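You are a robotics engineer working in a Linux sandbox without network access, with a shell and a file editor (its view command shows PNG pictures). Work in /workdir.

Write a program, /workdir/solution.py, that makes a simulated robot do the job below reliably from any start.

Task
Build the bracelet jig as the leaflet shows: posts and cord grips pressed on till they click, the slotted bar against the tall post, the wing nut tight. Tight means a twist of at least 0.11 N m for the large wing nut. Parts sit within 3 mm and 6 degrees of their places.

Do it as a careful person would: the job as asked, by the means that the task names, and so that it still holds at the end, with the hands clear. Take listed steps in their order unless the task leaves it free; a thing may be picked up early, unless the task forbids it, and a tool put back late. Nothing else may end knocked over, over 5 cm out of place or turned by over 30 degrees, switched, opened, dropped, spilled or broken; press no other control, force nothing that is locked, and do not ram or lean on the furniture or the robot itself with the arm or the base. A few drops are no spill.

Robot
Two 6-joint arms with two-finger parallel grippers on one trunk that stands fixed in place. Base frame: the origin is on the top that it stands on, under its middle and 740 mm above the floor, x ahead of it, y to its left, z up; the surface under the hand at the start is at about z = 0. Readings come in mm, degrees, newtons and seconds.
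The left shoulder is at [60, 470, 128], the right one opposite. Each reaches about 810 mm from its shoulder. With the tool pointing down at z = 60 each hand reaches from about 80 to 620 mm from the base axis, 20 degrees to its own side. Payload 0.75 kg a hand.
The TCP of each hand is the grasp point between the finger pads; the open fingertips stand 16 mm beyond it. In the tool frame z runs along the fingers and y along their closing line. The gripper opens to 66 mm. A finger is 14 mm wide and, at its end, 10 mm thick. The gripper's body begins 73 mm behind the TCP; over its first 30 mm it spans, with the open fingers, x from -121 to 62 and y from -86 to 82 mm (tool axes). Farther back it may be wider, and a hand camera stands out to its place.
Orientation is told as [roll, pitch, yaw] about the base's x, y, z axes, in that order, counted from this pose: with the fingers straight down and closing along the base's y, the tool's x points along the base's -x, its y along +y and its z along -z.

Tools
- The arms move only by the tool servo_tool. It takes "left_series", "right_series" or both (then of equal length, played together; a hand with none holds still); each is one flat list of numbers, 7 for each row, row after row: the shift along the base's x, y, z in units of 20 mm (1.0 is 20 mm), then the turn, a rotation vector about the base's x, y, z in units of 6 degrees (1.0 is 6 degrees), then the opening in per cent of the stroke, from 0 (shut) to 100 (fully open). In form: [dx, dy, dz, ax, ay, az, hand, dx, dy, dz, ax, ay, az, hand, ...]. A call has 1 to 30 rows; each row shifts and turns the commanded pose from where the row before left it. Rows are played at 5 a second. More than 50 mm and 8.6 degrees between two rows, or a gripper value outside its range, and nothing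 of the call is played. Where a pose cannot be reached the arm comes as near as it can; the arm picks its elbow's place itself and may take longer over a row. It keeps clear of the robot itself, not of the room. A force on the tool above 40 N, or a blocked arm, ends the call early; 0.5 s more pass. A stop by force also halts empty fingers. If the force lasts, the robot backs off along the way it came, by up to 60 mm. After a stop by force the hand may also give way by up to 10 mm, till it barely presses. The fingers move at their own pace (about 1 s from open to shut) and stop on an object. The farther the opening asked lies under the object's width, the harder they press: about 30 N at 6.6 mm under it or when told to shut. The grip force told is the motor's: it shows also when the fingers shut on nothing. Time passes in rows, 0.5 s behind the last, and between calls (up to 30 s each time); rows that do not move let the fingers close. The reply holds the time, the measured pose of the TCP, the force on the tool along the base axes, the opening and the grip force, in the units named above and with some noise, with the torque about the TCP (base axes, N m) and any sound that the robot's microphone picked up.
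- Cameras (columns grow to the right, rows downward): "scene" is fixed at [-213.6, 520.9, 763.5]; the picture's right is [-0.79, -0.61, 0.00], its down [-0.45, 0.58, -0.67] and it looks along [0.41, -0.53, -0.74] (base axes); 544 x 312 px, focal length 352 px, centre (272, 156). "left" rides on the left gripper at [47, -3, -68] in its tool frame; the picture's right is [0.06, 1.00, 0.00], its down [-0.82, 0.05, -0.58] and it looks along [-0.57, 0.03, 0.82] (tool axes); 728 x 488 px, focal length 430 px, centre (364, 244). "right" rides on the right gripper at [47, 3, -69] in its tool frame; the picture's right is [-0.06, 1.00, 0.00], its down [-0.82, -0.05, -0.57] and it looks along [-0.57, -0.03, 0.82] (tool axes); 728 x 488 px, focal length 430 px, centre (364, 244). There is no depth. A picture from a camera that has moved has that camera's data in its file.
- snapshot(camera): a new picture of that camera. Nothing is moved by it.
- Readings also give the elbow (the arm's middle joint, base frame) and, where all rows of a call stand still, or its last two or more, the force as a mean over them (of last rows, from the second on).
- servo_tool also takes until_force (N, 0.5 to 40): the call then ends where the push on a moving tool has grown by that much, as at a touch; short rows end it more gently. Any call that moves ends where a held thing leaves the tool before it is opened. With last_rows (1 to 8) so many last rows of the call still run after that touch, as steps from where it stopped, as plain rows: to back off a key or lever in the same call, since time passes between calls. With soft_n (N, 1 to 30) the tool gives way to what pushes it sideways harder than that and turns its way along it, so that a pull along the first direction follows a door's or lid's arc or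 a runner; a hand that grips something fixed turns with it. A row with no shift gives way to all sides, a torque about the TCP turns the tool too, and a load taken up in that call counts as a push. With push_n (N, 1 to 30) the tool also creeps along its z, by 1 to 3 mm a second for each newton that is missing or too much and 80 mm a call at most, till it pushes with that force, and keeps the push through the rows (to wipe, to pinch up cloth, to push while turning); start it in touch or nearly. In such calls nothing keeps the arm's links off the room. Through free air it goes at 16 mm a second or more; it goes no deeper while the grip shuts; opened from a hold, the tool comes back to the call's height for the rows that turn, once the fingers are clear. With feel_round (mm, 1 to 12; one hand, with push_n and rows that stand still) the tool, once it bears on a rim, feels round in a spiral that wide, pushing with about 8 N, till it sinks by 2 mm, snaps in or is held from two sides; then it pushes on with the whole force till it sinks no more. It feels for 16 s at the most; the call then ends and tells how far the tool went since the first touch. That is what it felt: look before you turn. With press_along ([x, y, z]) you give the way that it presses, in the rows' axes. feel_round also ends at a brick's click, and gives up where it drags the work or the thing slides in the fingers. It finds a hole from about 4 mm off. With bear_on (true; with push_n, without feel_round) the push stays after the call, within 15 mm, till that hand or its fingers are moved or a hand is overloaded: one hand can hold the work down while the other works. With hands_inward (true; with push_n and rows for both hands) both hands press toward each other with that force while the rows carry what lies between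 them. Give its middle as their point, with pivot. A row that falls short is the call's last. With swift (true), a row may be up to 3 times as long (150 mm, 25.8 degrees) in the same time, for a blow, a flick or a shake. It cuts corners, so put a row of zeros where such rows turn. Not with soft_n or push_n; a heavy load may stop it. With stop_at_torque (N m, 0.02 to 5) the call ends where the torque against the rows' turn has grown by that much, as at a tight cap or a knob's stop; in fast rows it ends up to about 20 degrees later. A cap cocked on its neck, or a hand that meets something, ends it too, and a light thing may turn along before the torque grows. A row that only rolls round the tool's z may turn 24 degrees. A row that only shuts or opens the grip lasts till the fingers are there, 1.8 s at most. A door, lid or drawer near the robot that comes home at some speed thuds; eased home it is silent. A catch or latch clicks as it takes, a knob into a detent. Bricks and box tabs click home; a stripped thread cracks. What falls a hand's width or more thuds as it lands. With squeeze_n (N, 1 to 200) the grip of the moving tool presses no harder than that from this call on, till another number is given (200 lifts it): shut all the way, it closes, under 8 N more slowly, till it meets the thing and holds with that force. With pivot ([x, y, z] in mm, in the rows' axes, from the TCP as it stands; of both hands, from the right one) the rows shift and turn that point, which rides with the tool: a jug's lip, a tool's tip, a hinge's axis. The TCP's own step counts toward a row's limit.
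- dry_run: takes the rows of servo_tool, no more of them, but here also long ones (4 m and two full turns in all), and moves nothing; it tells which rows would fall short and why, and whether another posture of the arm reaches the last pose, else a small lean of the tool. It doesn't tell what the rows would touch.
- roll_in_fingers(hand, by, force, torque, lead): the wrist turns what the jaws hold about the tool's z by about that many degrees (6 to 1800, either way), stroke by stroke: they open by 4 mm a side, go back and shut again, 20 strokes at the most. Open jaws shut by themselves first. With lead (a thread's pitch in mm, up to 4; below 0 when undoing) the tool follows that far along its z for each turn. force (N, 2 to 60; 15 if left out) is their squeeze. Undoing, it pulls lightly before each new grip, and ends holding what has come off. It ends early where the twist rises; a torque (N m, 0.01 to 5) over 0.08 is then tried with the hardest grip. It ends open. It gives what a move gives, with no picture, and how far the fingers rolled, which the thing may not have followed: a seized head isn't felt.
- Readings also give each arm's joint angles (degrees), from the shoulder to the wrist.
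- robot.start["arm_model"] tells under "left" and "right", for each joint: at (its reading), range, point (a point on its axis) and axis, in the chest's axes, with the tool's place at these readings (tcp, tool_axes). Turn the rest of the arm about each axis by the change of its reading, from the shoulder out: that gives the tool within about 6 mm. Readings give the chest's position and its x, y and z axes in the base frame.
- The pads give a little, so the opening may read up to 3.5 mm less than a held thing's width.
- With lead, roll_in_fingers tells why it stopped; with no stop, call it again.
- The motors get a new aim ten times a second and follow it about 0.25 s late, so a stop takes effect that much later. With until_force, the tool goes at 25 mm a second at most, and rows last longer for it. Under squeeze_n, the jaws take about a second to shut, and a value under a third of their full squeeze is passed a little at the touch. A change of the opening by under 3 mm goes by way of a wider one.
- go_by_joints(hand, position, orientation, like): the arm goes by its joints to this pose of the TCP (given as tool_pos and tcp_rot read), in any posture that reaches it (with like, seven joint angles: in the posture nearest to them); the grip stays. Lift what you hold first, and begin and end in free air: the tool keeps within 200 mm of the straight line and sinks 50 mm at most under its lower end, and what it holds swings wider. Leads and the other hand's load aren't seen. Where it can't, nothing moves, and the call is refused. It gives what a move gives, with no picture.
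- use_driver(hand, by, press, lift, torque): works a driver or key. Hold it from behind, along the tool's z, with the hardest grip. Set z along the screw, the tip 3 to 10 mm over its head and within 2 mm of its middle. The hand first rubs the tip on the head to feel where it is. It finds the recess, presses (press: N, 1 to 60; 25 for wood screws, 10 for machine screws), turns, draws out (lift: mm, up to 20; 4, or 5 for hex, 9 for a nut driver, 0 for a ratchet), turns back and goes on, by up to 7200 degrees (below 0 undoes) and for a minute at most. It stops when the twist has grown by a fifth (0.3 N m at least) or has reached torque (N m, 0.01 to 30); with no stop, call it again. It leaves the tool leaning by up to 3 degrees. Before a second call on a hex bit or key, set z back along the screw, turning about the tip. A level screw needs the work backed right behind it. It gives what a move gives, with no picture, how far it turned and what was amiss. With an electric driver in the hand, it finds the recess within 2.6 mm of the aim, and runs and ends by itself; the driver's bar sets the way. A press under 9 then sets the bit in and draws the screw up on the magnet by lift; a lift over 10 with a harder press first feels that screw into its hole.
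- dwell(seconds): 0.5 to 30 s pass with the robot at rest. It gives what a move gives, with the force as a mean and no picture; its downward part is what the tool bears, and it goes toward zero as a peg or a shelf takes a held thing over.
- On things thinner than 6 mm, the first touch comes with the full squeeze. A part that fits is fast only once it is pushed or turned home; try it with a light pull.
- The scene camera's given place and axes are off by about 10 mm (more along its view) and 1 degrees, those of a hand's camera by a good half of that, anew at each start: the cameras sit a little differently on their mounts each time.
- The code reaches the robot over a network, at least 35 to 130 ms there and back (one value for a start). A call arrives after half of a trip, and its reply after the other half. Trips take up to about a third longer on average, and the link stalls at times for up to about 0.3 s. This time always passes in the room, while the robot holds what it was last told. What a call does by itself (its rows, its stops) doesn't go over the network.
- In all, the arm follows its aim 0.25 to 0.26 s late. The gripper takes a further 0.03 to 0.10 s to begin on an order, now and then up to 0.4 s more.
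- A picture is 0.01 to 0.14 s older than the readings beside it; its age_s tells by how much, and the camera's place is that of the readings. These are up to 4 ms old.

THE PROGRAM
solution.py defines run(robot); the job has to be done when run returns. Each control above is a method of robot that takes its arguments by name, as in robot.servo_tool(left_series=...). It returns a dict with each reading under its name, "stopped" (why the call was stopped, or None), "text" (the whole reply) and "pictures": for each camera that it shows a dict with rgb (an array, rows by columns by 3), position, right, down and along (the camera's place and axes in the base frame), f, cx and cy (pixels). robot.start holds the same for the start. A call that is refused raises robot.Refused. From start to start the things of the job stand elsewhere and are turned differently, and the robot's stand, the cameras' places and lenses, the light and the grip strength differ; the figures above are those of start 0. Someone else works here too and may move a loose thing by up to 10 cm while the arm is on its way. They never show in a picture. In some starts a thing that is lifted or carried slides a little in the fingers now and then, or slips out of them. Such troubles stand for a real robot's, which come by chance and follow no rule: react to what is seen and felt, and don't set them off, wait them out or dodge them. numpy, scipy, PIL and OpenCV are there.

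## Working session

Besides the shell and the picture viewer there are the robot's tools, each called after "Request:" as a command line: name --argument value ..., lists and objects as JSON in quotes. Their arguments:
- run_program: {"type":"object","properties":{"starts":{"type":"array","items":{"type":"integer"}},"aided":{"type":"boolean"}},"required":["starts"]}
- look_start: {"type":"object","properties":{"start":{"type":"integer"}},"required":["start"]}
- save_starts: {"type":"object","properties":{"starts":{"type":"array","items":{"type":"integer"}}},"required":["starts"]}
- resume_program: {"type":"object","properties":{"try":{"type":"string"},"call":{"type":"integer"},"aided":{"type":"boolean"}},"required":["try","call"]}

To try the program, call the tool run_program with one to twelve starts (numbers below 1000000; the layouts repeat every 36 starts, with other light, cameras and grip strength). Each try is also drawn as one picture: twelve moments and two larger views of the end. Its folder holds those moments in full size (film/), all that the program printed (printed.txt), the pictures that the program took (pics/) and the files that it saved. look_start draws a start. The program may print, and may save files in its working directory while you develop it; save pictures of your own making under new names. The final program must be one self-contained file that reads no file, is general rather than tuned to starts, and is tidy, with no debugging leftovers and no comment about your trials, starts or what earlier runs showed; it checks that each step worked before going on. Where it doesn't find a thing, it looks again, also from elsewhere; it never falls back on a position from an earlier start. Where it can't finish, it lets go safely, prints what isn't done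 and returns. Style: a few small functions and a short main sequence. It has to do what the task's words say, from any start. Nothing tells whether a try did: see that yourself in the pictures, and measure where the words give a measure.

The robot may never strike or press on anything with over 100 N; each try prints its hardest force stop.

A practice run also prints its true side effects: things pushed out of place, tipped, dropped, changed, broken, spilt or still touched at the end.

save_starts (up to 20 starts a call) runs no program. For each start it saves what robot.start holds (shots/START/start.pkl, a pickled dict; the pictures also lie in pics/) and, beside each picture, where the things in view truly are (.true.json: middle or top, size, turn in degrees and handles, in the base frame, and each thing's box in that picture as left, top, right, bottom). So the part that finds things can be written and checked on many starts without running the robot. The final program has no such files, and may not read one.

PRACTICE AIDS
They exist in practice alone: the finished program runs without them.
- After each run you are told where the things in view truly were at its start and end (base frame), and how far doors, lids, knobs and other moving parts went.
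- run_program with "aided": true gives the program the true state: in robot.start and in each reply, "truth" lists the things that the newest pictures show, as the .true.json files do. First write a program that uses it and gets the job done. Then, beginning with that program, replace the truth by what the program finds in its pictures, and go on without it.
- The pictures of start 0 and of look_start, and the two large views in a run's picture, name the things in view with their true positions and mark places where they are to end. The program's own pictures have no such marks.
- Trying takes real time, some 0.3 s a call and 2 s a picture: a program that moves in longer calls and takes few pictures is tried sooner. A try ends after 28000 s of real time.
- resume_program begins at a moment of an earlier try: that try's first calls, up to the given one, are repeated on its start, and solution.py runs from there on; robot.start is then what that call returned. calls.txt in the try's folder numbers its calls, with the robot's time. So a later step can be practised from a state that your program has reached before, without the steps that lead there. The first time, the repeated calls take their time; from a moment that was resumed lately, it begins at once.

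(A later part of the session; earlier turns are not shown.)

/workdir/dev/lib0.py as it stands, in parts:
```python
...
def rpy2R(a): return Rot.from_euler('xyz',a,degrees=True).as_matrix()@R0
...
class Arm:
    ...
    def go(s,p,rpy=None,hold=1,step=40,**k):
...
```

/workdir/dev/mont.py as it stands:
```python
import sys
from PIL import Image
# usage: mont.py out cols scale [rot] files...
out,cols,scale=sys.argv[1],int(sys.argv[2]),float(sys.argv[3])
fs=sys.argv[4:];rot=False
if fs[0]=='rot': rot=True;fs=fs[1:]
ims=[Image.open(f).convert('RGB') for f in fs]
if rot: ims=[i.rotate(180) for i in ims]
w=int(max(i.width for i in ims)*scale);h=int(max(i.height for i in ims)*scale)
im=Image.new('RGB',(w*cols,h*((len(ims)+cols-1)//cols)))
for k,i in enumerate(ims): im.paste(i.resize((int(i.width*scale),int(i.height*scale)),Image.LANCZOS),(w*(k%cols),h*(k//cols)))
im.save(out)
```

View /workdir/dev/m.png

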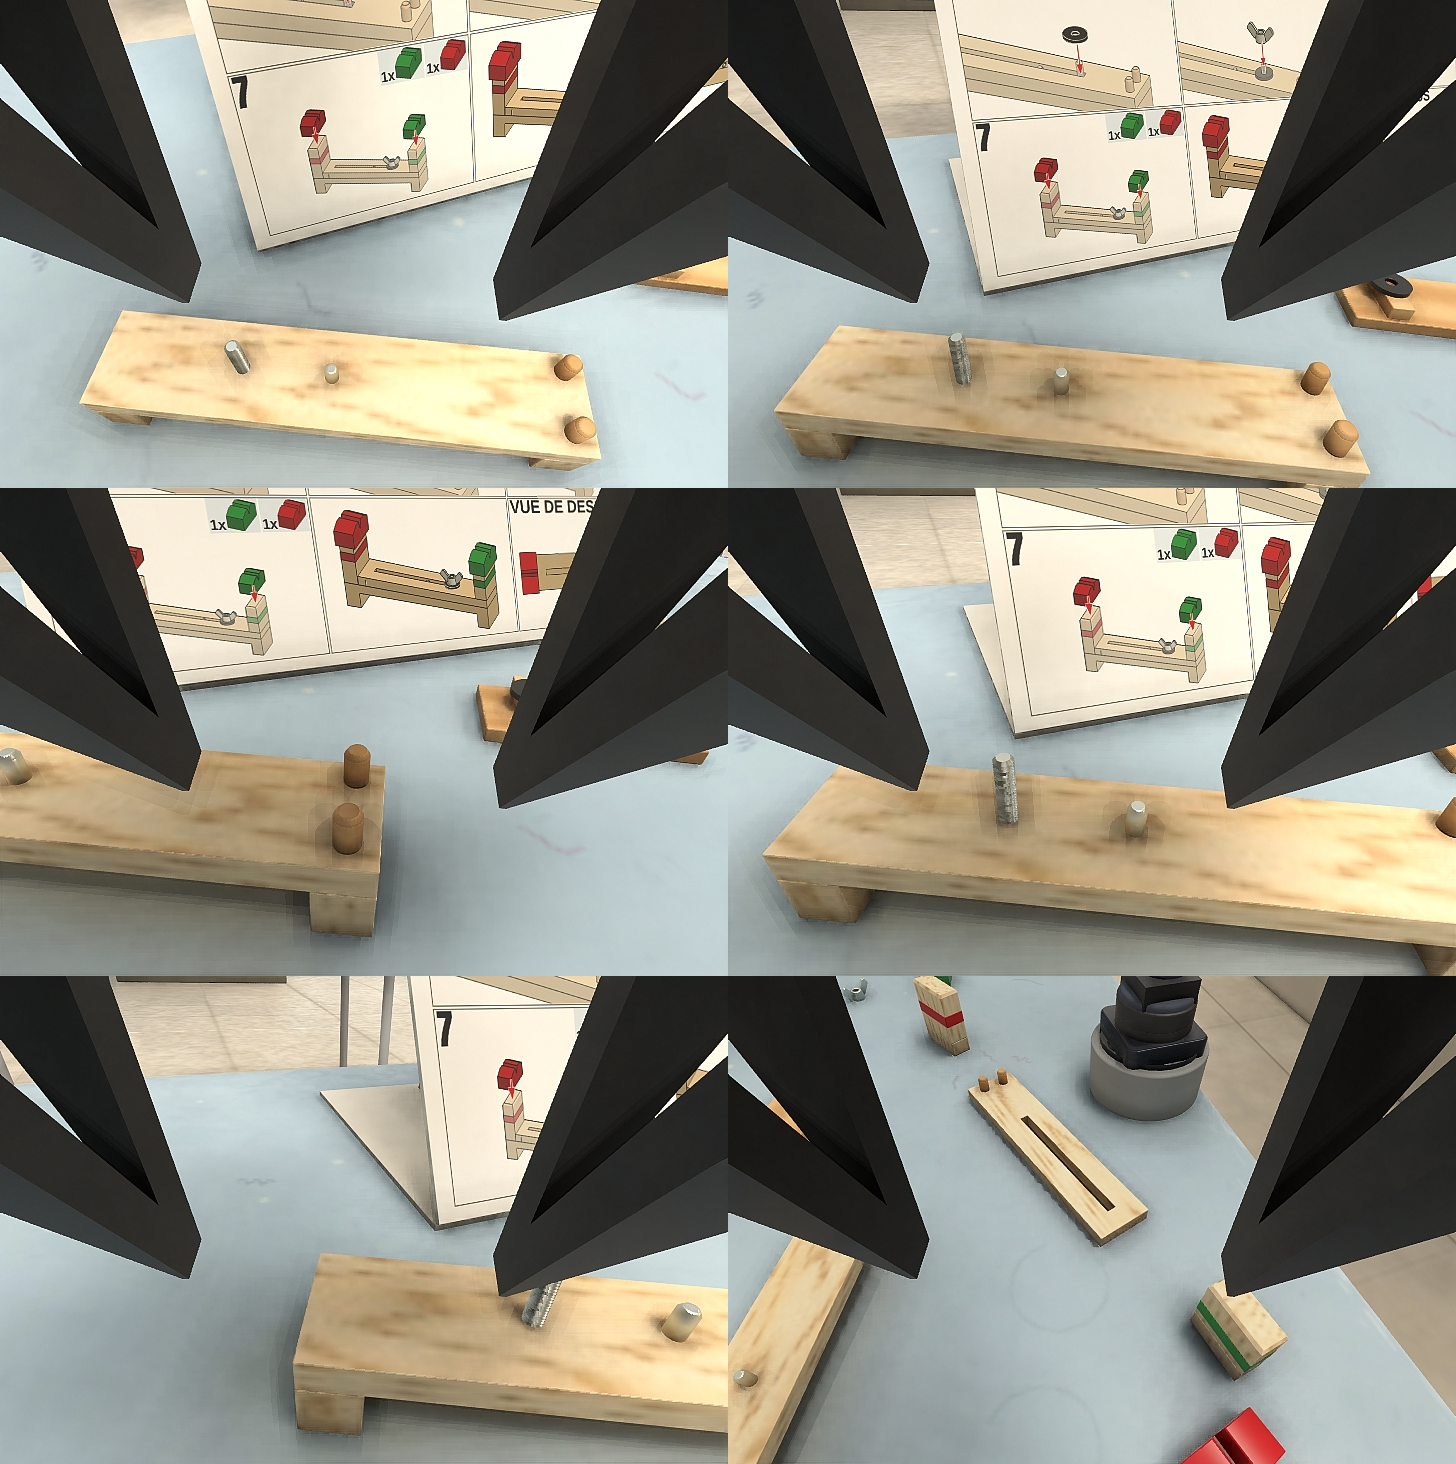

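View /workdir/dev/m2.png

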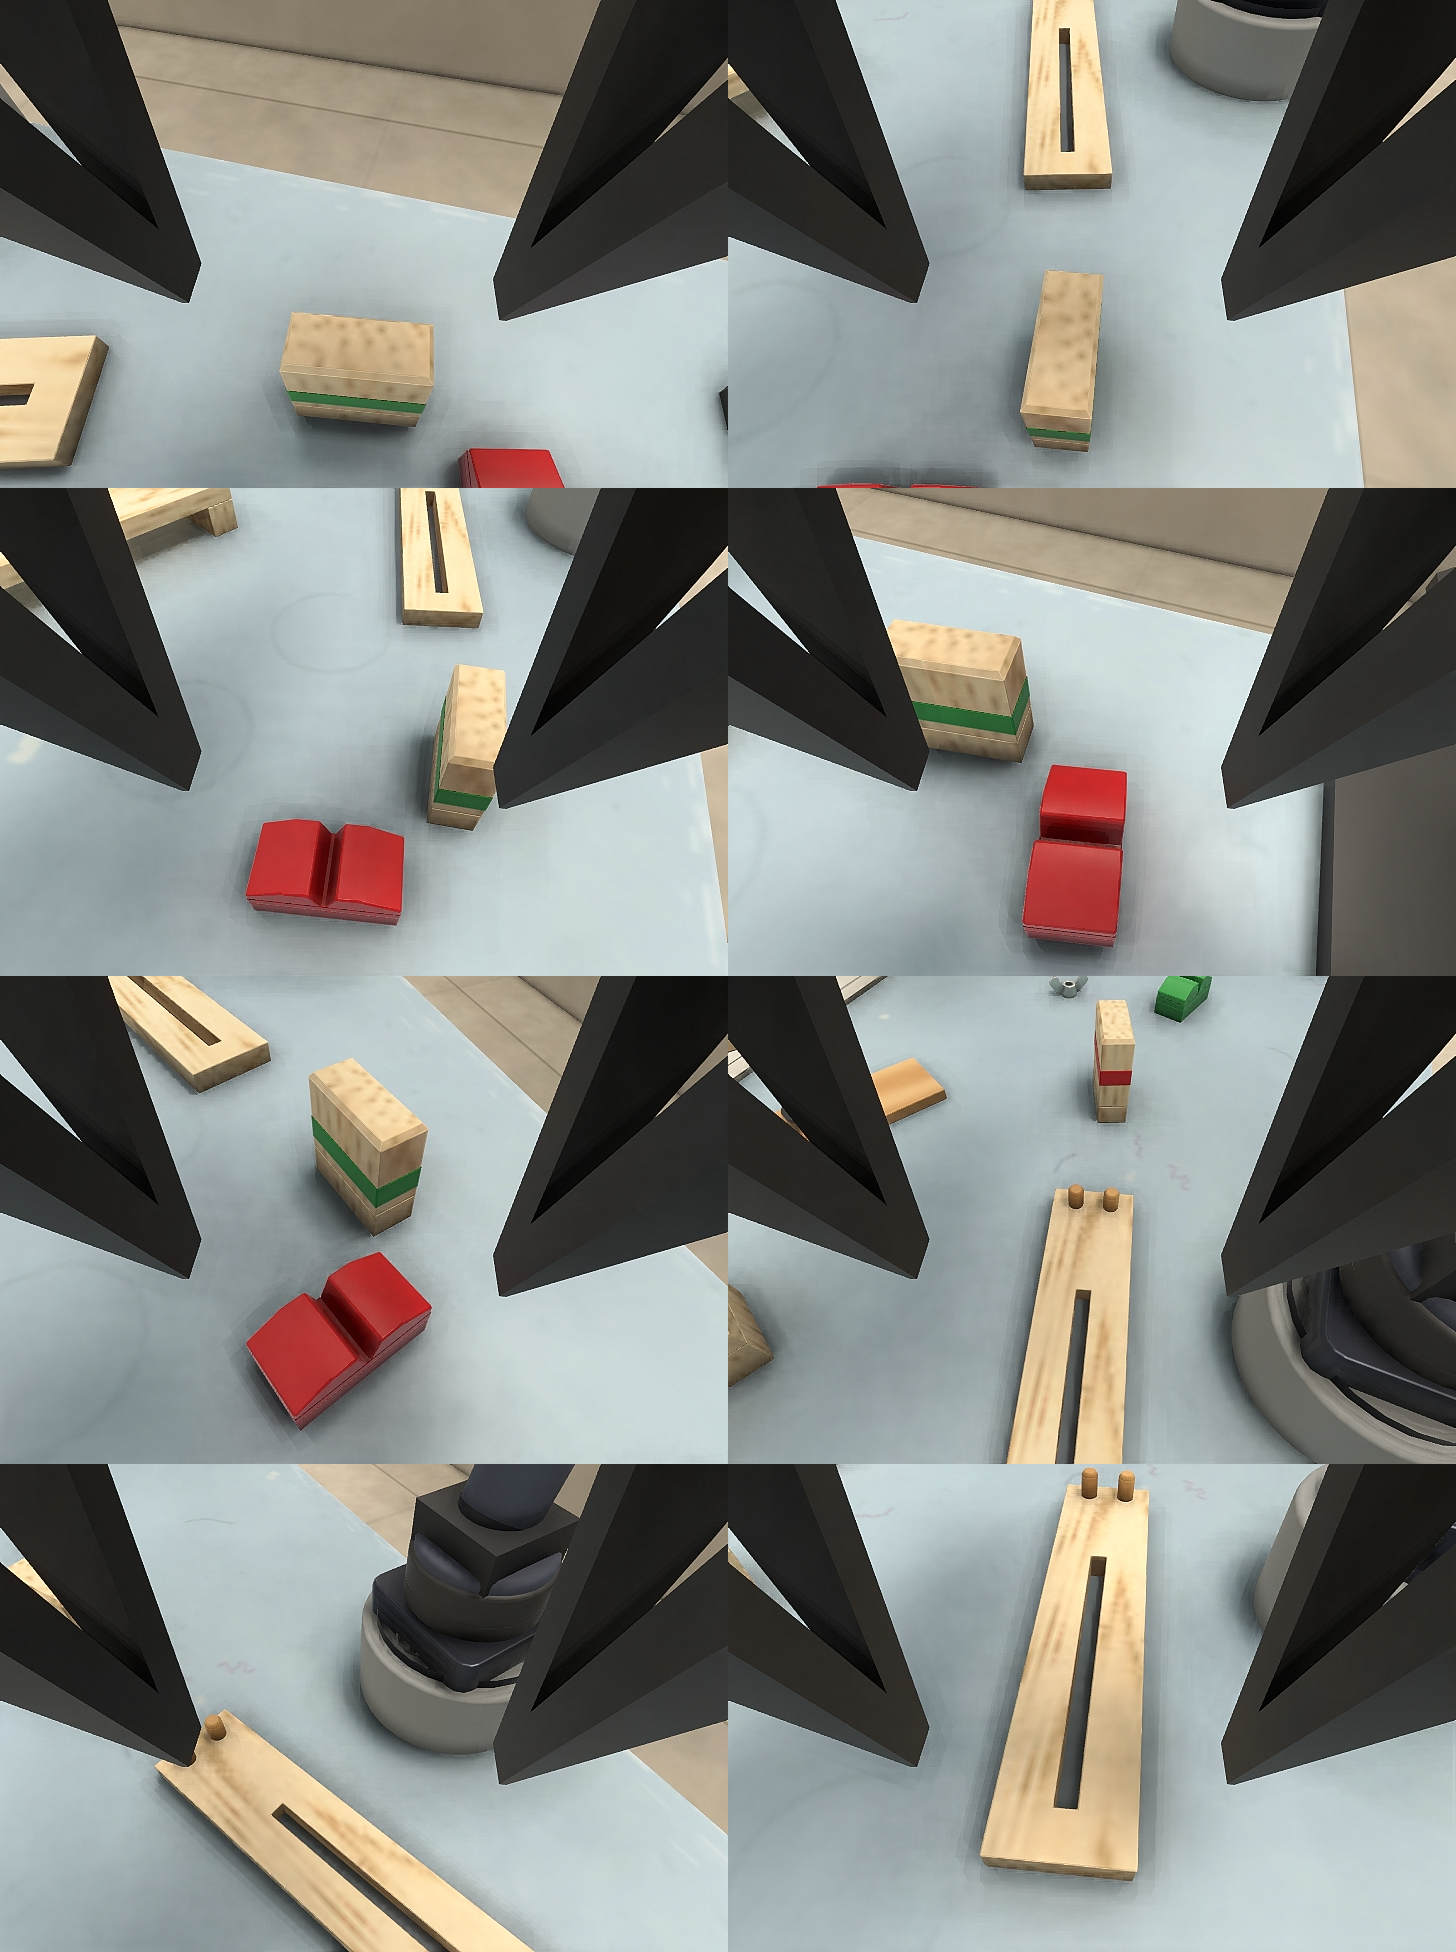

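View /workdir/dev/m3.png

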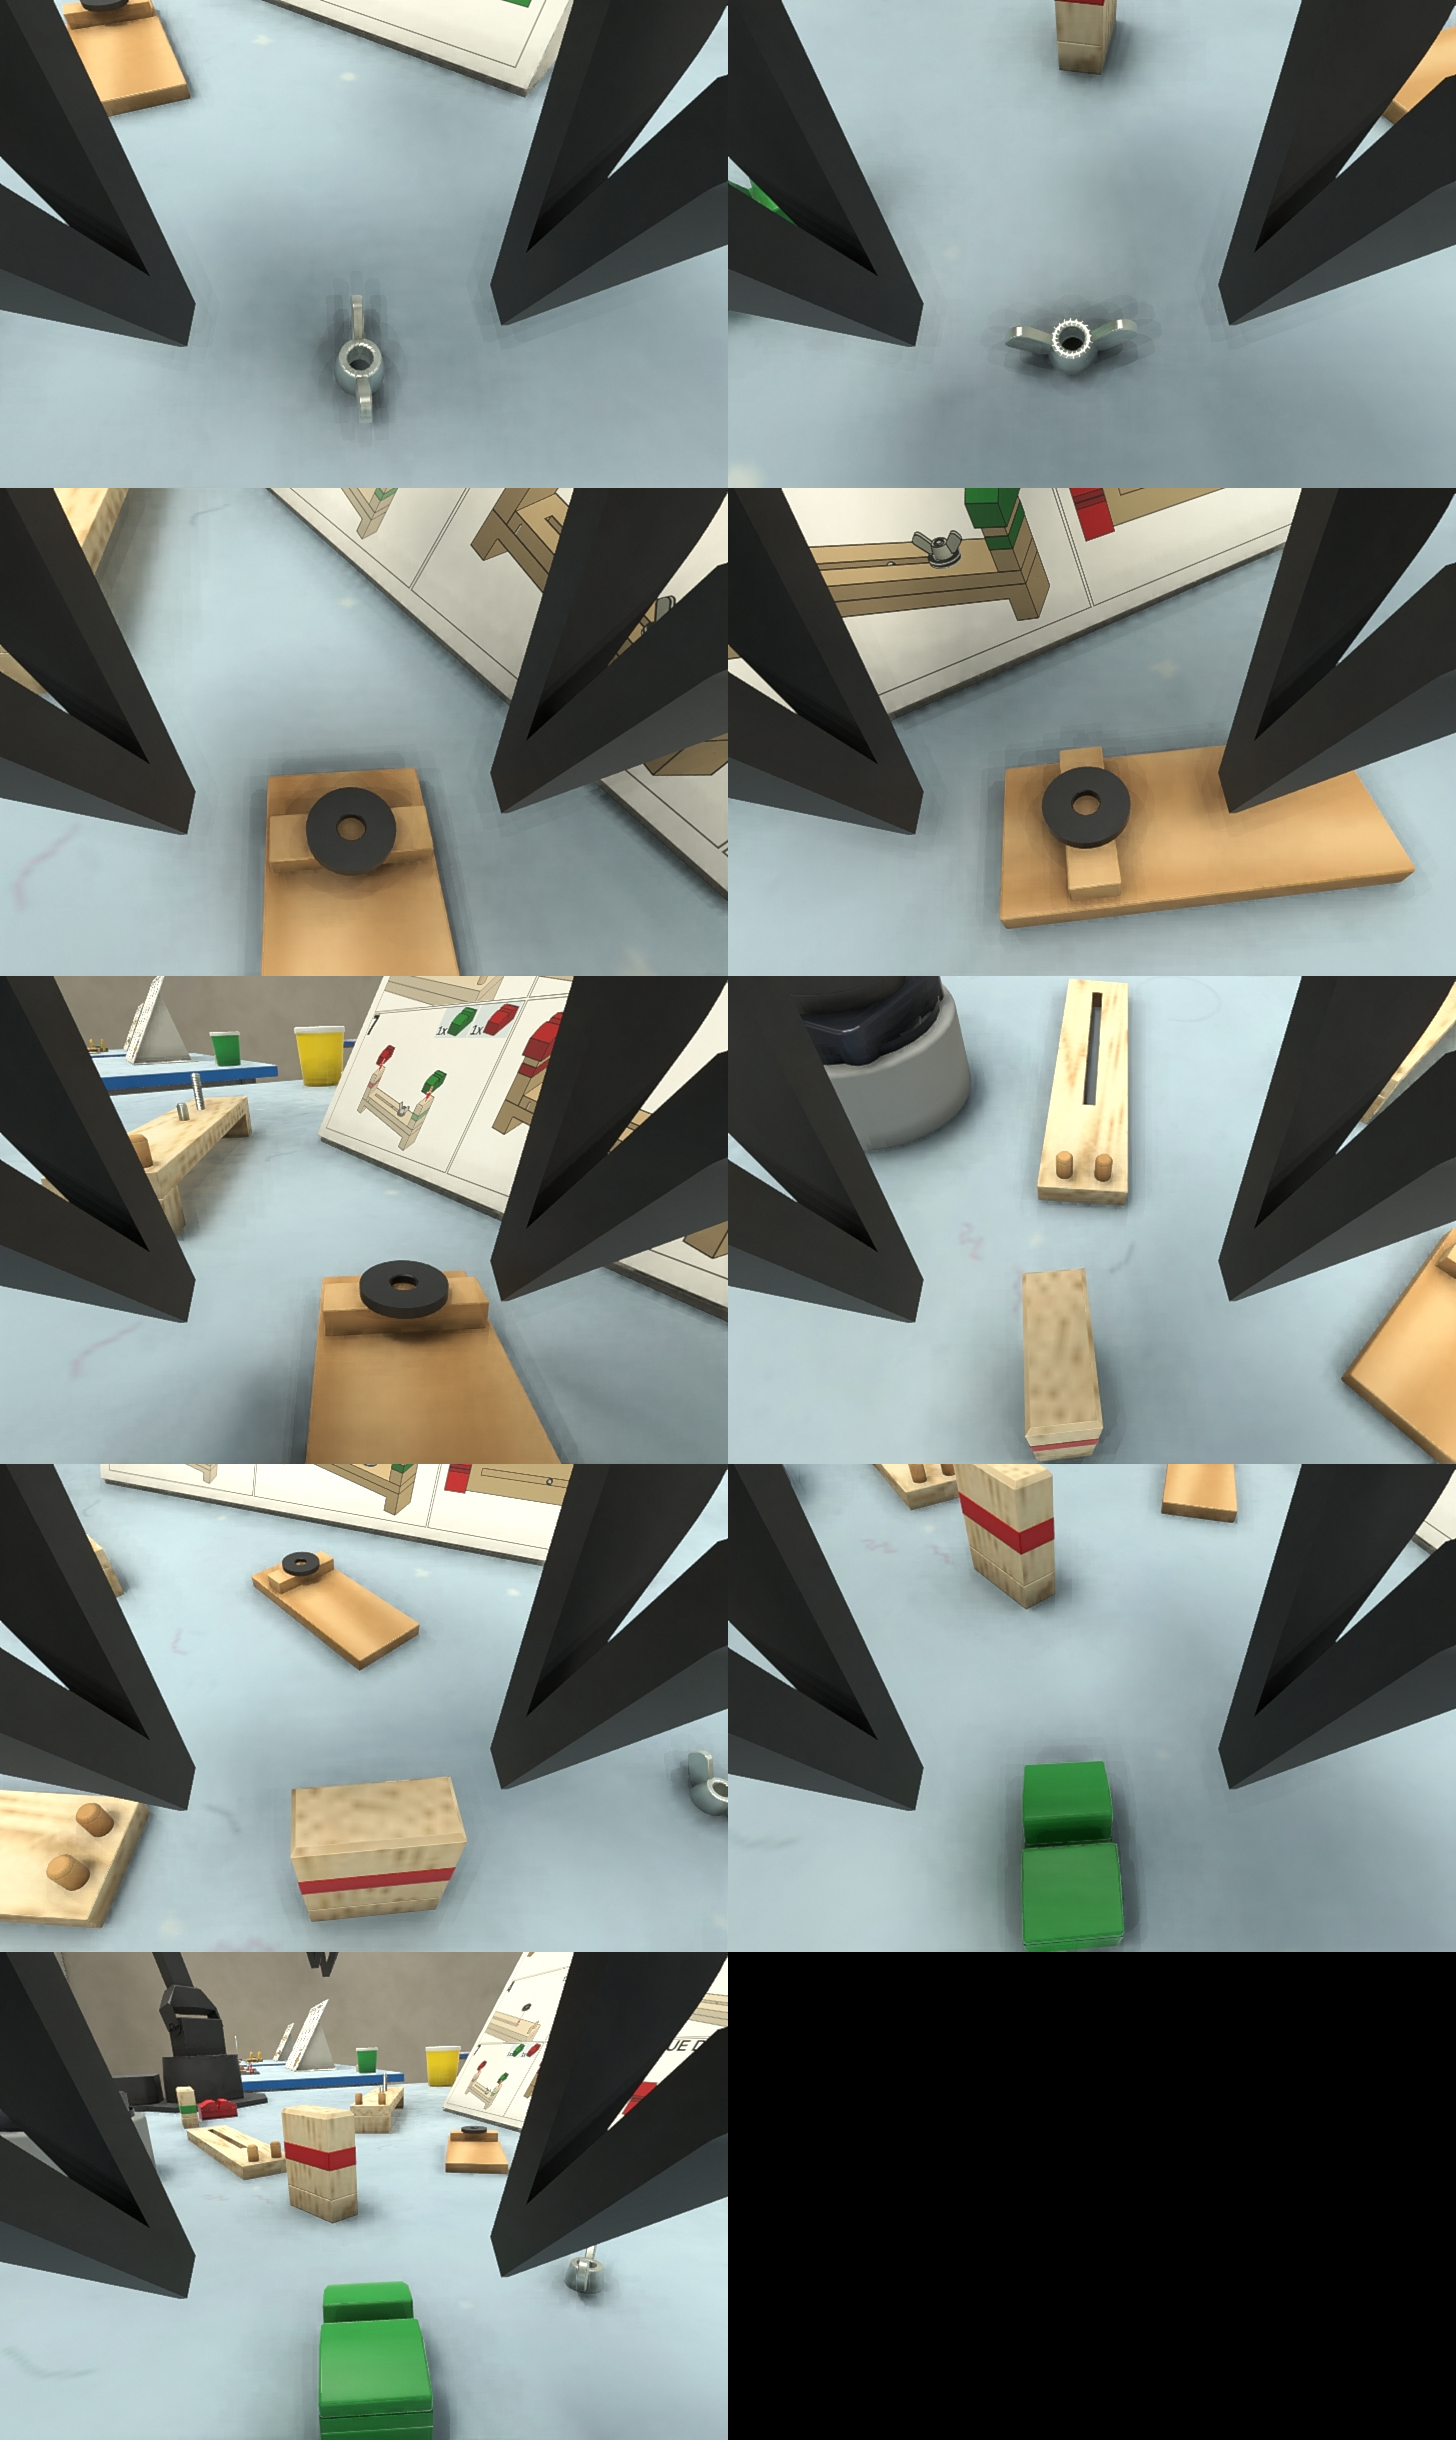

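```bash
cd /workdir; cat > dev/crop.py <<'E'
import sys
from PIL import Image, ImageDraw
# crop.py out scale file x0 y0 x1 y1 [file ...]  (unrotated coordinates, with ticks)
out,sc=sys.argv[1],int(sys.argv[2]);a=sys.argv[3:];ims=[]
for k in range(0,len(a),5):
    b=list(map(int,a[k+1:k+5]));i=Image.open(a[k]).convert('RGB').crop(b);i=i.resize((i.width*sc,i.height*sc),Image.BICUBIC)
    d=ImageDraw.Draw(i)
    for x in range((b[0]//20+1)*20,b[2],20): d.line([((x-b[0]+.5)*sc,0),((x-b[0]+.5)*sc,8)],fill='magenta');d.text(((x-b[0])*sc,9),str(x),fill='magenta')
    for y in range((b[1]//20+1)*20,b[3],20): d.line([(0,(y-b[1]+.5)*sc),(8,(y-b[1]+.5)*sc)],fill='magenta');d.text((9,(y-b[1])*sc),str(y),fill='magenta')
    ims.append(i)
im=Image.new('RGB',(sum(i.width for i in ims),max(i.height for i in ims)));x=0
for i in ims: im.paste(i,(x,0));x+=i.width
im.save(out)
E
P=runs/005_start0/pics; python3 dev/crop.py dev/m.png 4 $P/048_right.png 295 105 455 200 $P/070_right.png 100 120 190 215 $P/070_right.png 285 0 420 175
python3 - <<'E'
from PIL import Image
import numpy as np
np.set_printoptions(linewidth=200)
a=np.array(Image.open('/workdir/runs/005_start0/pics/029_left.png').convert('RGB'))
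print(a[100,315:335].T); print(a[145:170,350].T)
E
```

```text
[[136 135 134 135 132 130 129 126 134 173 134 173 184 186 187 190 193 191 192 192]
 [143 141 141 141 138 136 136 133 133 138  45  46  47  48  47  48  49  48  48  48]
 [143 141 141 142 138 136 136 132 132 137  44  45  45  46  46  47  48  46  47  46]]
[[172 130 167 123 122 120 131 129 127 127 127 130 128 131 137 135 136 135 136 136 138 134 133 140 137]
 [ 53  40 126 117 128 128 139 138 136 136 136 139 138 140 146 144 144 144 146 146 148 144 143 151 147]
 [ 50  38 125 118 130 129 140 139 137 137 137 140 139 142 147 146 146 146 148 147 149 145 144 151 148]]
```

View /workdir/dev/m.png

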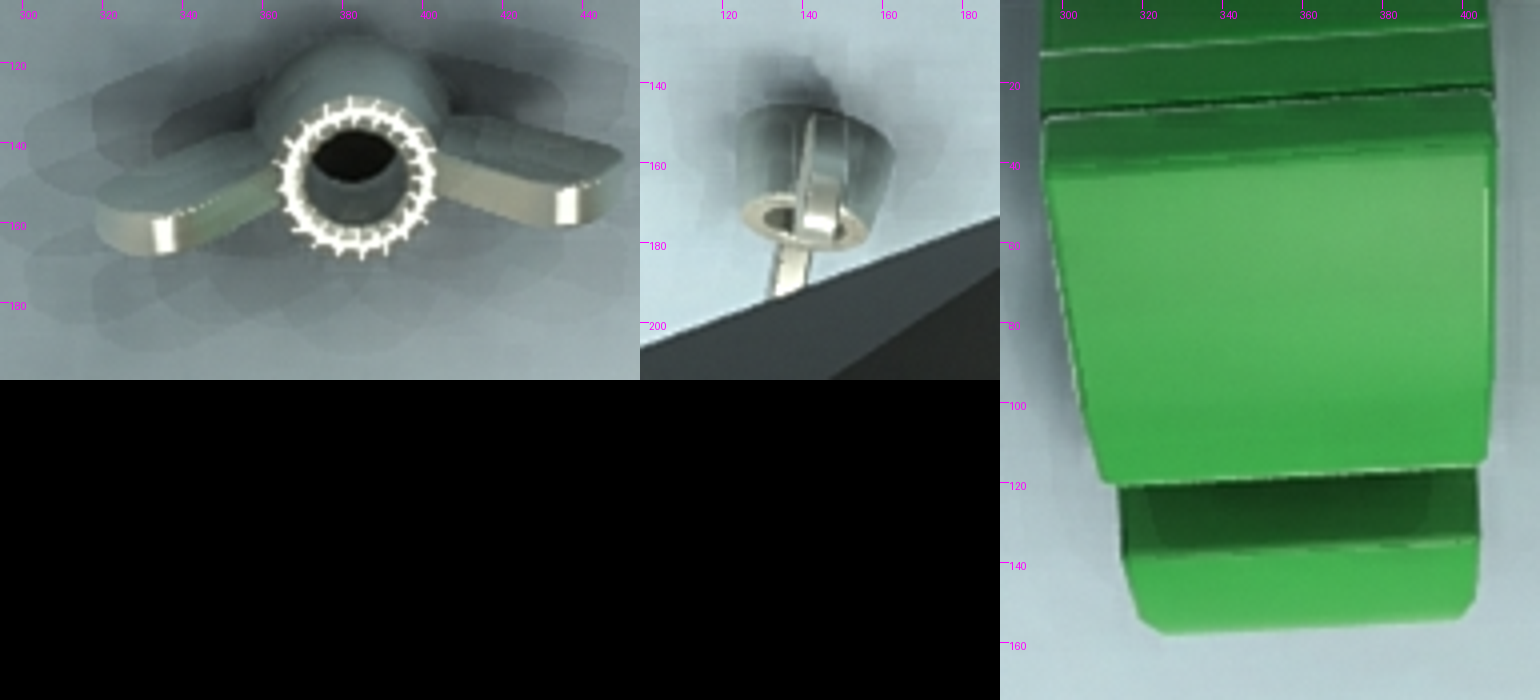

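```bash
cd /workdir; cat > solution.py <<'E'
exec(open('/workdir/dev/lib0.py').read())
LOG=[]
def snap(A,tag):
    r=A.r.snapshot(camera=A.side)
    LOG.append(dict(tag=tag,side=A.side,pic=r['pictures'][A.side],read={k:v for k,v in A.last.items() if k not in('pictures','text')}))
def look(A,T,yaw,pitch=0,h=60,back=0,tag=''):
    R=rpy2R([0,pitch,yaw])
    p=np.array(T,float)-R[:,2]*h+R[:,0]*back
    A.go(p,[0,pitch,yaw],hold=2); snap(A,tag)
def grip(A,w,**k):
    A.grip=w/66*100; A.go(A.p,hold=6,**k); print('width',A.last[A.side+'_grip_width'],A.last[A.side+'_grip_force'])
def run(robot):
    L=Arm(robot,'left');R=Arm(robot,'right')
    L.go([250,300,200],[0,0,-25]); L.go([200,250,120],[0,0,-90])
    R.go([239,-300,150],[0,0,0])
    for w in [66,50,40,30,20,10,0,66]:
        grip(L,w);snap(L,f'finger{w}');grip(R,w);snap(R,f'finger{w}')
    # side views
    look(R,[239,-233,10],131,-40,35,0,'nut')
    look(R,[239,-233,10],131,-20,35,0,'nut')
    look(R,[239,-233,10],90,-30,35,0,'nut')
    look(R,[239,-233,10],41,-40,35,0,'nut')
    R.go([200,-233,150],[0,0,60])
    look(R,[147,-258,20],167,-40,45,0,'green')
    look(R,[147,-258,20],130,-30,45,0,'green')
    R.go([200,-233,150],[0,0,60])
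    look(R,[159,-118,40],26,-35,70,0,'tall')
    look(R,[159,-118,40],70,-35,70,0,'tall')
    R.go([200,-233,150],[0,0,60])
    # survey views
    for p,a in [([200,-200,280],[0,20,90]),([200,-200,280],[0,35,90]),([250,-200,280],[0,25,180]),([150,-200,280],[0,25,0]),([150,-50,250],[0,15,90])]:
        R.go(p,a,hold=2);snap(R,'survey')
    R.go([200,-300,200],[0,0,90])
    for p,a in [([200,200,280],[0,20,-90]),([150,100,250],[0,15,-90]),([200,200,250],[0,10,-45]),([200,200,200],[0,10,-135]),([200,200,200],[20,10,-90]),([200,200,200],[-20,10,-90])]:
        L.go(p,a,hold=2);snap(L,'survey')
    pickle.dump(LOG,open('log.pkl','wb'))
E
mkdir -p dev/src; cat > dev/src/a_shapes.py <<'E'
import itertools

import cv2
import numpy as np
from scipy.spatial import ConvexHull
from scipy.spatial.transform import Rotation

TABLE, WOOD, BEECH, RED, GREEN, DARK, STEEL = range(7)


def pose(at=(0, 0, 0), turn=(0, 0, 0)):
    """4x4 pose from a place and a rotation vector in degrees."""
    m = np.eye(4)
    m[:3, :3] = Rotation.from_rotvec(turn, degrees=True).as_matrix()
    m[:3, 3] = at
    return m


def flat(x, y, z=0, yaw=0):
    return pose((x, y, z), (0, 0, yaw))


def inv(m):
    return np.linalg.inv(m)


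def apply(m, points):
    return np.asarray(points, float) @ m[:3, :3].T + m[:3, 3]


def turn_of(m):
    return Rotation.from_matrix(m[:3, :3]).as_rotvec(degrees=True)


def yaw_of(m):
    return np.degrees(np.arctan2(m[1, 0] - m[0, 1], m[0, 0] + m[1, 1]))


def unit(v):
    return v / (np.linalg.norm(v, axis=-1, keepdims=True) + 1e-12)


def box(xs, ys, zs):
    return np.array(list(itertools.product(xs, ys, zs)), float)


def rod(x, y, *rings):
    """A round solid about an upright axis, from (radius, height) rings."""
    a = np.radians(np.arange(0, 360, 18))
    return np.vstack([np.c_[x + r * np.cos(a), y + r * np.sin(a), z + 0 * a] for r, z in rings])


class Shape:
    """A union of convex solids, each (material, corner points), with points sampled along its edges."""

    def __init__(self, *solids, step=2.0):
        self.solids = solids
        self.planes, rows = [], []
        for material, points in solids:
            hull = ConvexHull(points)
            self.planes.append(np.unique(hull.equations.round(5), axis=0))
            for i, k in np.argwhere(hull.neighbors > np.arange(len(hull.neighbors))[:, None]):
                n1, n2 = hull.equations[[i, hull.neighbors[i, k]], :3]
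                a, b = points[np.delete(hull.simplices[i], k)]
                if n1 @ n2 < 0.9995:
                    count = max(1, round(np.linalg.norm(b - a) / step))
                    rows += [[*(a + (b - a) * (j + 0.5) / count), *(b - a) / count, *n1, *n2, material]
                             for j in range(count)]
        rows = np.array(rows)
        p, n1, n2 = rows[:, :3], rows[:, 6:9], rows[:, 9:12]
        side1, side2, both = (self.holds(p + 0.05 * n) for n in (n1 - n2, n2 - n1, n1 + n2))
        rows = rows[~(side1 & side2) & (both | ~(side1 | side2))]
        self.point, self.along, self.n1, self.n2 = np.split(rows[:, :12], 4, axis=1)
        self.material = rows[:, 12].astype(int)

    def holds(self, points):
        return np.any([(points @ q[:, :3].T + q[:, 3]).max(1) < 0 for q in self.planes], axis=0)


def cast(bodies, rays):
    """Depth, material and normal of what each ray from the camera meets first; bodies are (shape, pose in camera)."""
    depth, material, normal = np.full(len(rays), np.inf), np.full(len(rays), TABLE), np.zeros((len(rays), 3))
    for shape, m in bodies:
        origin, local = inv(m)[:3, 3], rays @ m[:3, :3]
        for (kind, _), q in zip(shape.solids, shape.planes):
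            slope = local @ q[:, :3].T + 1e-12
            t = -(q[:, :3] @ origin + q[:, 3]) / slope
            entry = np.where(slope < 0, t, -np.inf)
            near = entry.max(1)
            hit = (near < np.where(slope > 0, t, np.inf).min(1)) & (near > 0) & (near < depth)
            depth[hit], material[hit] = near[hit], kind
            normal[hit] = q[entry[hit].argmax(1), :3] @ m[:3, :3].T
    return depth, material, normal
E
```

```text
(no output)
```

Request:
run_program --starts '[0]'

```text
start 0: the program ran to its end; ended at 104 s after 77 calls; force stops 0; side effects: none; picture: runs/006_start0/film.png
truly, at the start (base frame, mm): ruled jig base middle [292.0, 184.0, 27.0], turned 65.0 degrees; slotted jig bar middle [107.0, 56.0, 12.0], turned -73.0 degrees; nylon washer middle [312.0, -18.0, 18.0], turned -117.0 degrees; tall jig post middle [159.0, -118.0, 29.0], turned 26.0 degrees; large wing nut middle [239.0, -233.0, 8.0], turned 41.0 degrees; short jig post middle [52.0, 239.0, 23.0], turned 9.0 degrees; cord grip middle [85.0, 295.0, 12.0], turned 104.0 degrees; cord grip middle [147.0, -258.0, 12.0], turned 167.0 degrees; hardware rest middle [299.0, -42.0, 8.0], turned -117.0 degrees; jig leaflet middle [485.0, -4.0, 133.0], turned -89.0 degrees; masking tape roll middle [570.0, 450.0, 12.0], turned -90.0 degrees; sealed paste pot middle [550.0, 550.0, 42.0], turned -90.0 degrees
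truly, at the end (base frame, mm): ruled jig base middle [292.0, 184.0, 27.0], turned 65.0 degrees; slotted jig bar middle [107.0, 56.0, 12.0], turned -73.0 degrees; nylon washer middle [312.0, -18.0, 18.0], turned -117.0 degrees; tall jig post middle [159.0, -118.0, 29.0], turned 26.0 degrees; large wing nut middle [239.0, -233.0, 8.0], turned 41.0 degrees; short jig post middle [52.0, 239.0, 23.0], turned 9.0 degrees; cord grip middle [85.0, 295.0, 12.0], turned 104.0 degrees; cord grip middle [147.0, -258.0, 12.0], turned 167.0 degrees; hardware rest middle [299.0, -42.0, 8.0], turned -117.0 degrees; jig leaflet middle [485.0, -4.0, 133.0], turned -89.0 degrees
got [205.9, -239.4, 156.8] [8.2, 1.9, 69.7] F [-4.3, -5.3, -3.4] stop None t 56.3
right cmd [ 175.2 -264.5   54.5] [  0. -40. 167.] got [178.0, -268.6, 60.1] [0.6, -38.7, 179.2] F [-5.3, -4.3, 0.3] stop None t 60.3
right cmd [ 161.5 -275.2   59. ] [  0. -30. 130.] got [165.6, -279.1, 64.9] [3.6, -28.7, 141.3] F [7.8, 5.2, -0.3] stop None t 62.4
right cmd [ 200 -233  150] [ 0.  0. 60.] got [203.2, -238.0, 155.5] [8.8, 1.8, 70.2] F [-4.6, -6.6, -3.2] stop None t 65.3
right cmd [ 122.9 -135.6   97.3] [  0. -35.  26.] got [128.2, -140.3, 104.4] [1.0, -32.9, 38.3] F [-0.6, -2.1, 4.0] stop None t 67.7
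right cmd [ 145.3 -155.7   97.3] [  0. -35.  70.] got [149.4, -159.9, 101.3] [1.7, -32.4, 81.9] F [2.0, 7.1, -2.7] stop None t 70.0
right cmd [ 200 -233  150] [ 0.  0. 60.] got [202.2, -237.4, 155.8] [8.8, 1.6, 70.1] F [-4.9, -4.7, -4.1] stop None t 71.9
right cmd [ 200 -200  280] [ 0. 20. 90.] got [203.8, -204.4, 286.3] [12.4, 21.1, 100.5] F [-4.2, -8.2, -6.5] stop None t 73.9
right cmd [ 200 -200  280] [-0. 35. 90.] got [203.8, -204.2, 285.8] [13.0, 23.9, 101.2] F [-4.1, -8.6, -6.9] stop None t 74.8
    ['right hand out of reach, approached as far as the arm can: row 1 (row 1: joint 5 at its end (1 is at the shoulder); short by 1.0 mm and 5.0 degrees)']
right cmd [ 250 -200  280] [  0.  25. 180.] got [254.5, -200.6, 281.8] [11.8, 12.7, -169.4] F [4.1, 10.1, 6.1] stop None t 78.2
right cmd [ 150 -200  280] [ 0. 25.  0.] got [158.0, -202.1, 283.7] [9.5, 14.3, 10.4] F [4.9, 6.7, 5.3] stop None t 83.9
right cmd [150 -50 250] [ 0. 15. 90.] got [155.9, -54.1, 252.2] [9.2, 4.6, 99.6] F [-4.2, -13.3, -7.4] stop None t 87.4
right cmd [ 200 -300  200] [ 0.  0. 90.] got [203.9, -303.3, 206.4] [6.8, -10.3, 100.2] F [4.4, 4.3, 3.9] stop None t 89.7
left cmd [200 200 280] [  0.  20. -90.] got [198.2, 198.6, 279.7] [-1.0, 19.8, -90.0] F [-3.3, 8.2, -6.8] stop None t 91.7
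left cmd [150 100 250] [  0.  15. -90.] got [150.0, 101.1, 249.4] [-0.8, 15.6, -90.1] F [-1.8, 10.7, -3.4] stop None t 93.3
left cmd [200 200 250] [  0.  10. -45.] got [200.5, 198.9, 248.5] [-0.3, 10.5, -45.0] F [5.5, -8.4, 4.2] stop None t 95.6
left cmd [200 200 200] [   0.   10. -135.] got [200.3, 199.0, 198.8] [-1.8, 9.8, -134.6] F [4.2, -7.6, 2.4] stop None t 99.2
left cmd [200 200 200] [ 20.  10. -90.] got [199.9, 198.2, 202.4] [19.1, 9.6, -90.5] F [2.0, -3.1, 2.0] stop None t 101.5
left cmd [200 200 200] [-20.  10. -90.] got [199.2, 200.8, 201.0] [-20.8, 10.2, -89.7] F [-2.0, 3.3, -0.8] stop None t 103.6
```

```bash
cd /workdir; grep -n -B1 -A1 "\[\['\|   \[" runs/006_start0/printed.txt | cut -c1-330 | head -20; grep width runs/006_start0/printed.txt | tr '\n' ' '; cd runs/006_start0/pics; f=($(ls *.png | grep -v ^000)); echo ${f[@]}; python3 ../../../dev/mont.py /workdir/dev/m.png 3 0.6 rot ${f[4]} ${f[8]} ${f[12]} ${f[@]:16:8} ${f[@]:24:7}
```

```text
39-right cmd [ 222.  -247.8   36.8] [  0. -40.  41.] got [226.0, -251.0, 44.2] [0.8, -38.1, 53.6] F [3.6, 0.7, 1.1] stop None t 54.2
40:    ["right hand out of reach, approached as far as the arm can: row 6 (row 6: the arm can't take that pose from this posture; short by 2.0 mm and 5.0 degrees)"]
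41-right cmd [ 200 -233  150] [ 0.  0. 60.] got [205.9, -239.4, 156.8] [8.2, 1.9, 69.7] F [-4.3, -5.3, -3.4] stop None t 56.3
--
49-right cmd [ 200 -200  280] [-0. 35. 90.] got [203.8, -204.2, 285.8] [13.0, 23.9, 101.2] F [-4.1, -8.6, -6.9] stop None t 74.8
50:    ['right hand out of reach, approached as far as the arm can: row 1 (row 1: joint 5 at its end (1 is at the shoulder); short by 1.0 mm and 5.0 degrees)']
51-right cmd [ 250 -200  280] [  0.  25. 180.] got [254.5, -200.6, 281.8] [11.8, 12.7, -169.4] F [4.1, 10.1, 6.1] stop None t 78.2
width 66.0 0.0 width 65.9 0.1 width 49.9 0.0 width 50.2 0.0 width 39.9 0.1 width 40.1 0.0 width 30.1 0.1 width 30.0 0.1 width 19.9 0.2 width 20.0 0.1 width 10.0 0.1 width 9.8 0.0 width 0.0 23.6 width 0.2 23.6 width 66.2 0.0 width 65.8 0.1 006_left.png 008_right.png 011_left.png 013_right.png 015_left.png 018_right.png 020_left.png 022_right.png 025_left.png 027_right.png 029_left.png 032_right.png 034_left.png 036_right.png 039_left.png 041_right.png 044_right.png 046_right.png 048_right.png 051_right.png 055_right.png 057_right.png 061_right.png 063_right.png 067_right.png 069_right.png 071_right.png 074_right.png 076_right.png 080_left.png 082_left.png 085_left.png 087_left.png 090_left.png 092_left.png
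```

View /workdir/dev/m.png

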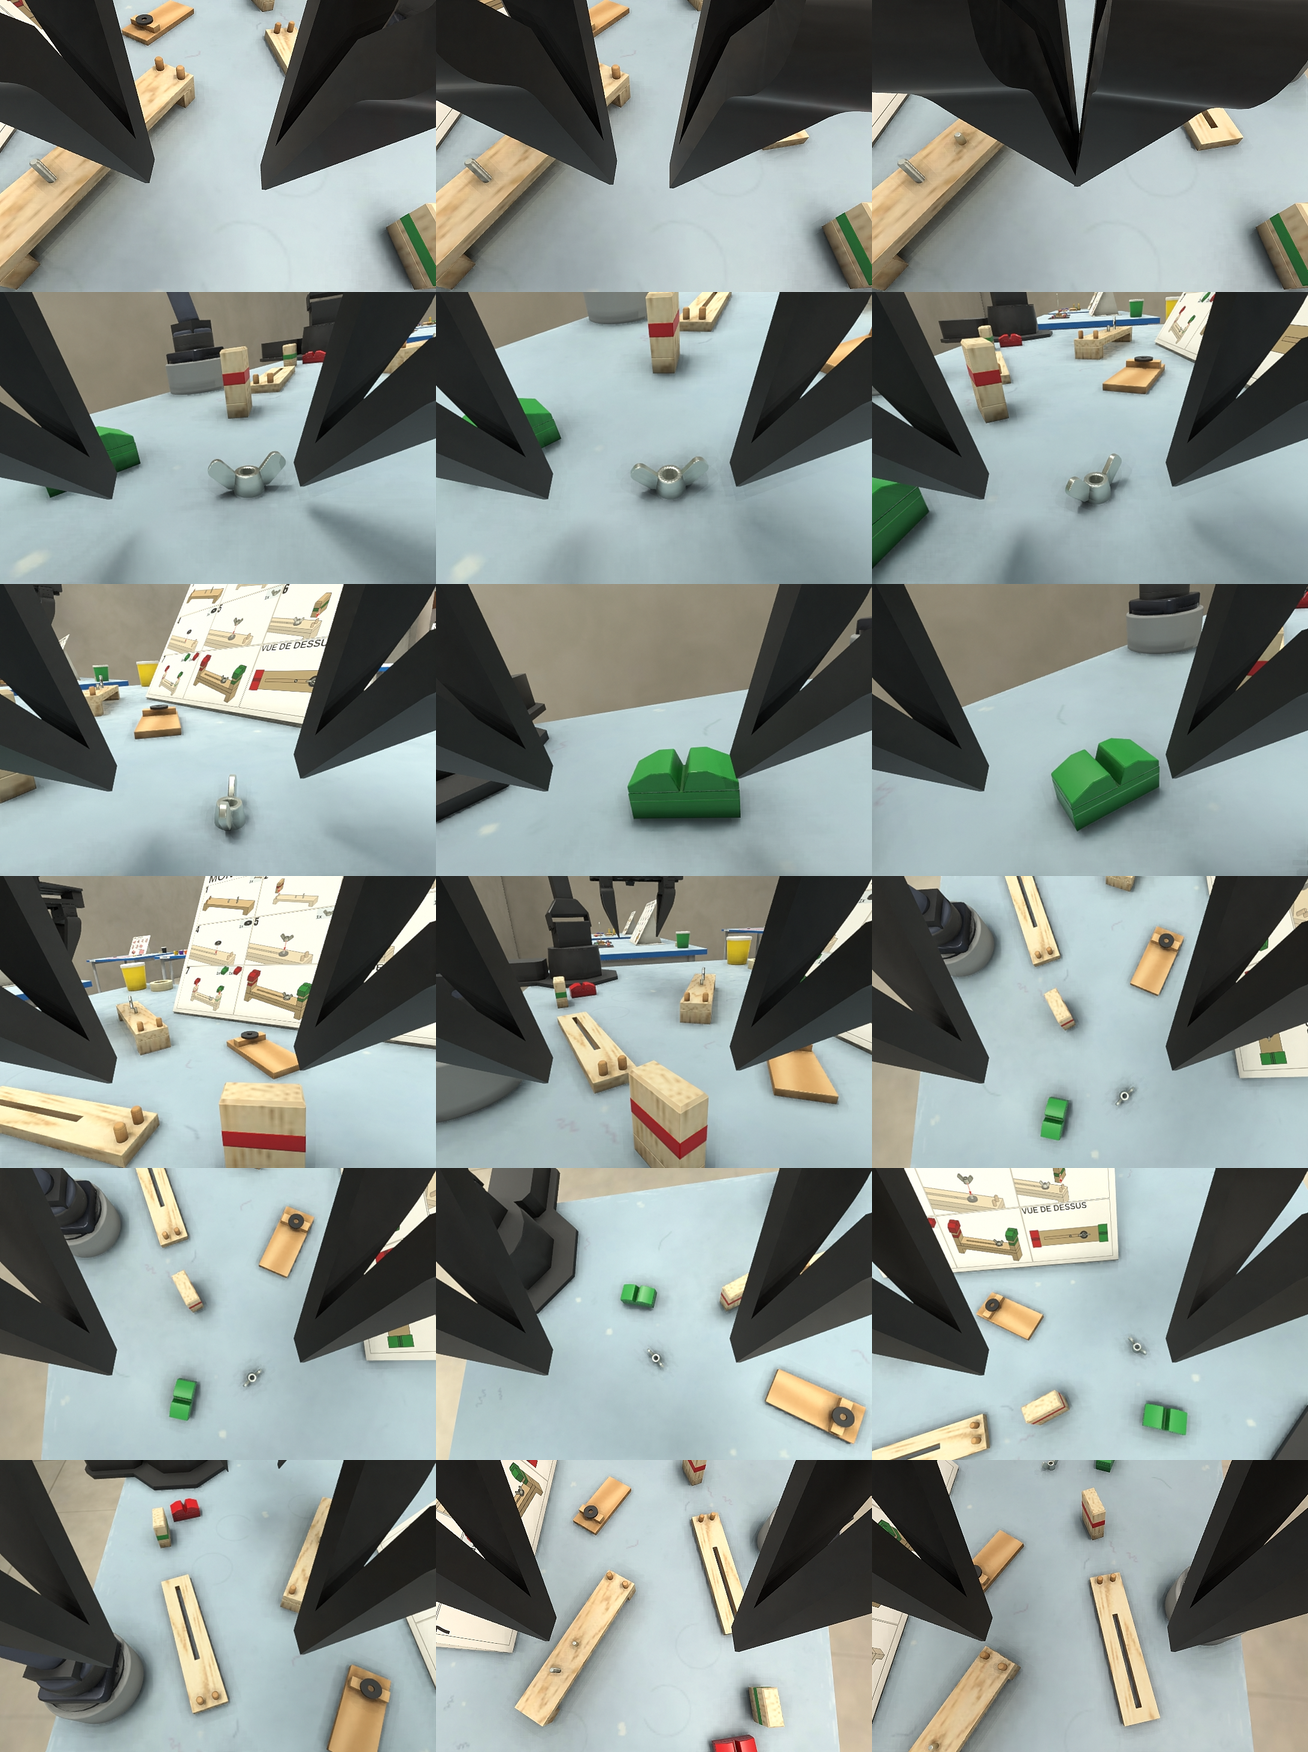

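```bash
cd /workdir; P=runs/006_start0/pics; python3 - <<'E'
from PIL import Image
import numpy as np
P='/workdir/runs/006_start0/pics/'
ims=[]
for f in ['008_right','022_right','027_right']:
    a=np.array(Image.open(P+f+'.png').convert('RGB')).astype(float)
    Image.fromarray(np.clip(255*(a/110)**.8,0,255).astype('uint8')).save(f'/workdir/dev/t_{f}.png')
E
python3 dev/crop.py dev/m.png 1 dev/t_008_right.png 0 100 728 488 dev/t_022_right.png 0 100 728 488; python3 dev/crop.py dev/m2.png 5 $P/044_right.png 260 120 410 215 $P/055_right.png 210 85 420 225
```

```text
(no output)
```

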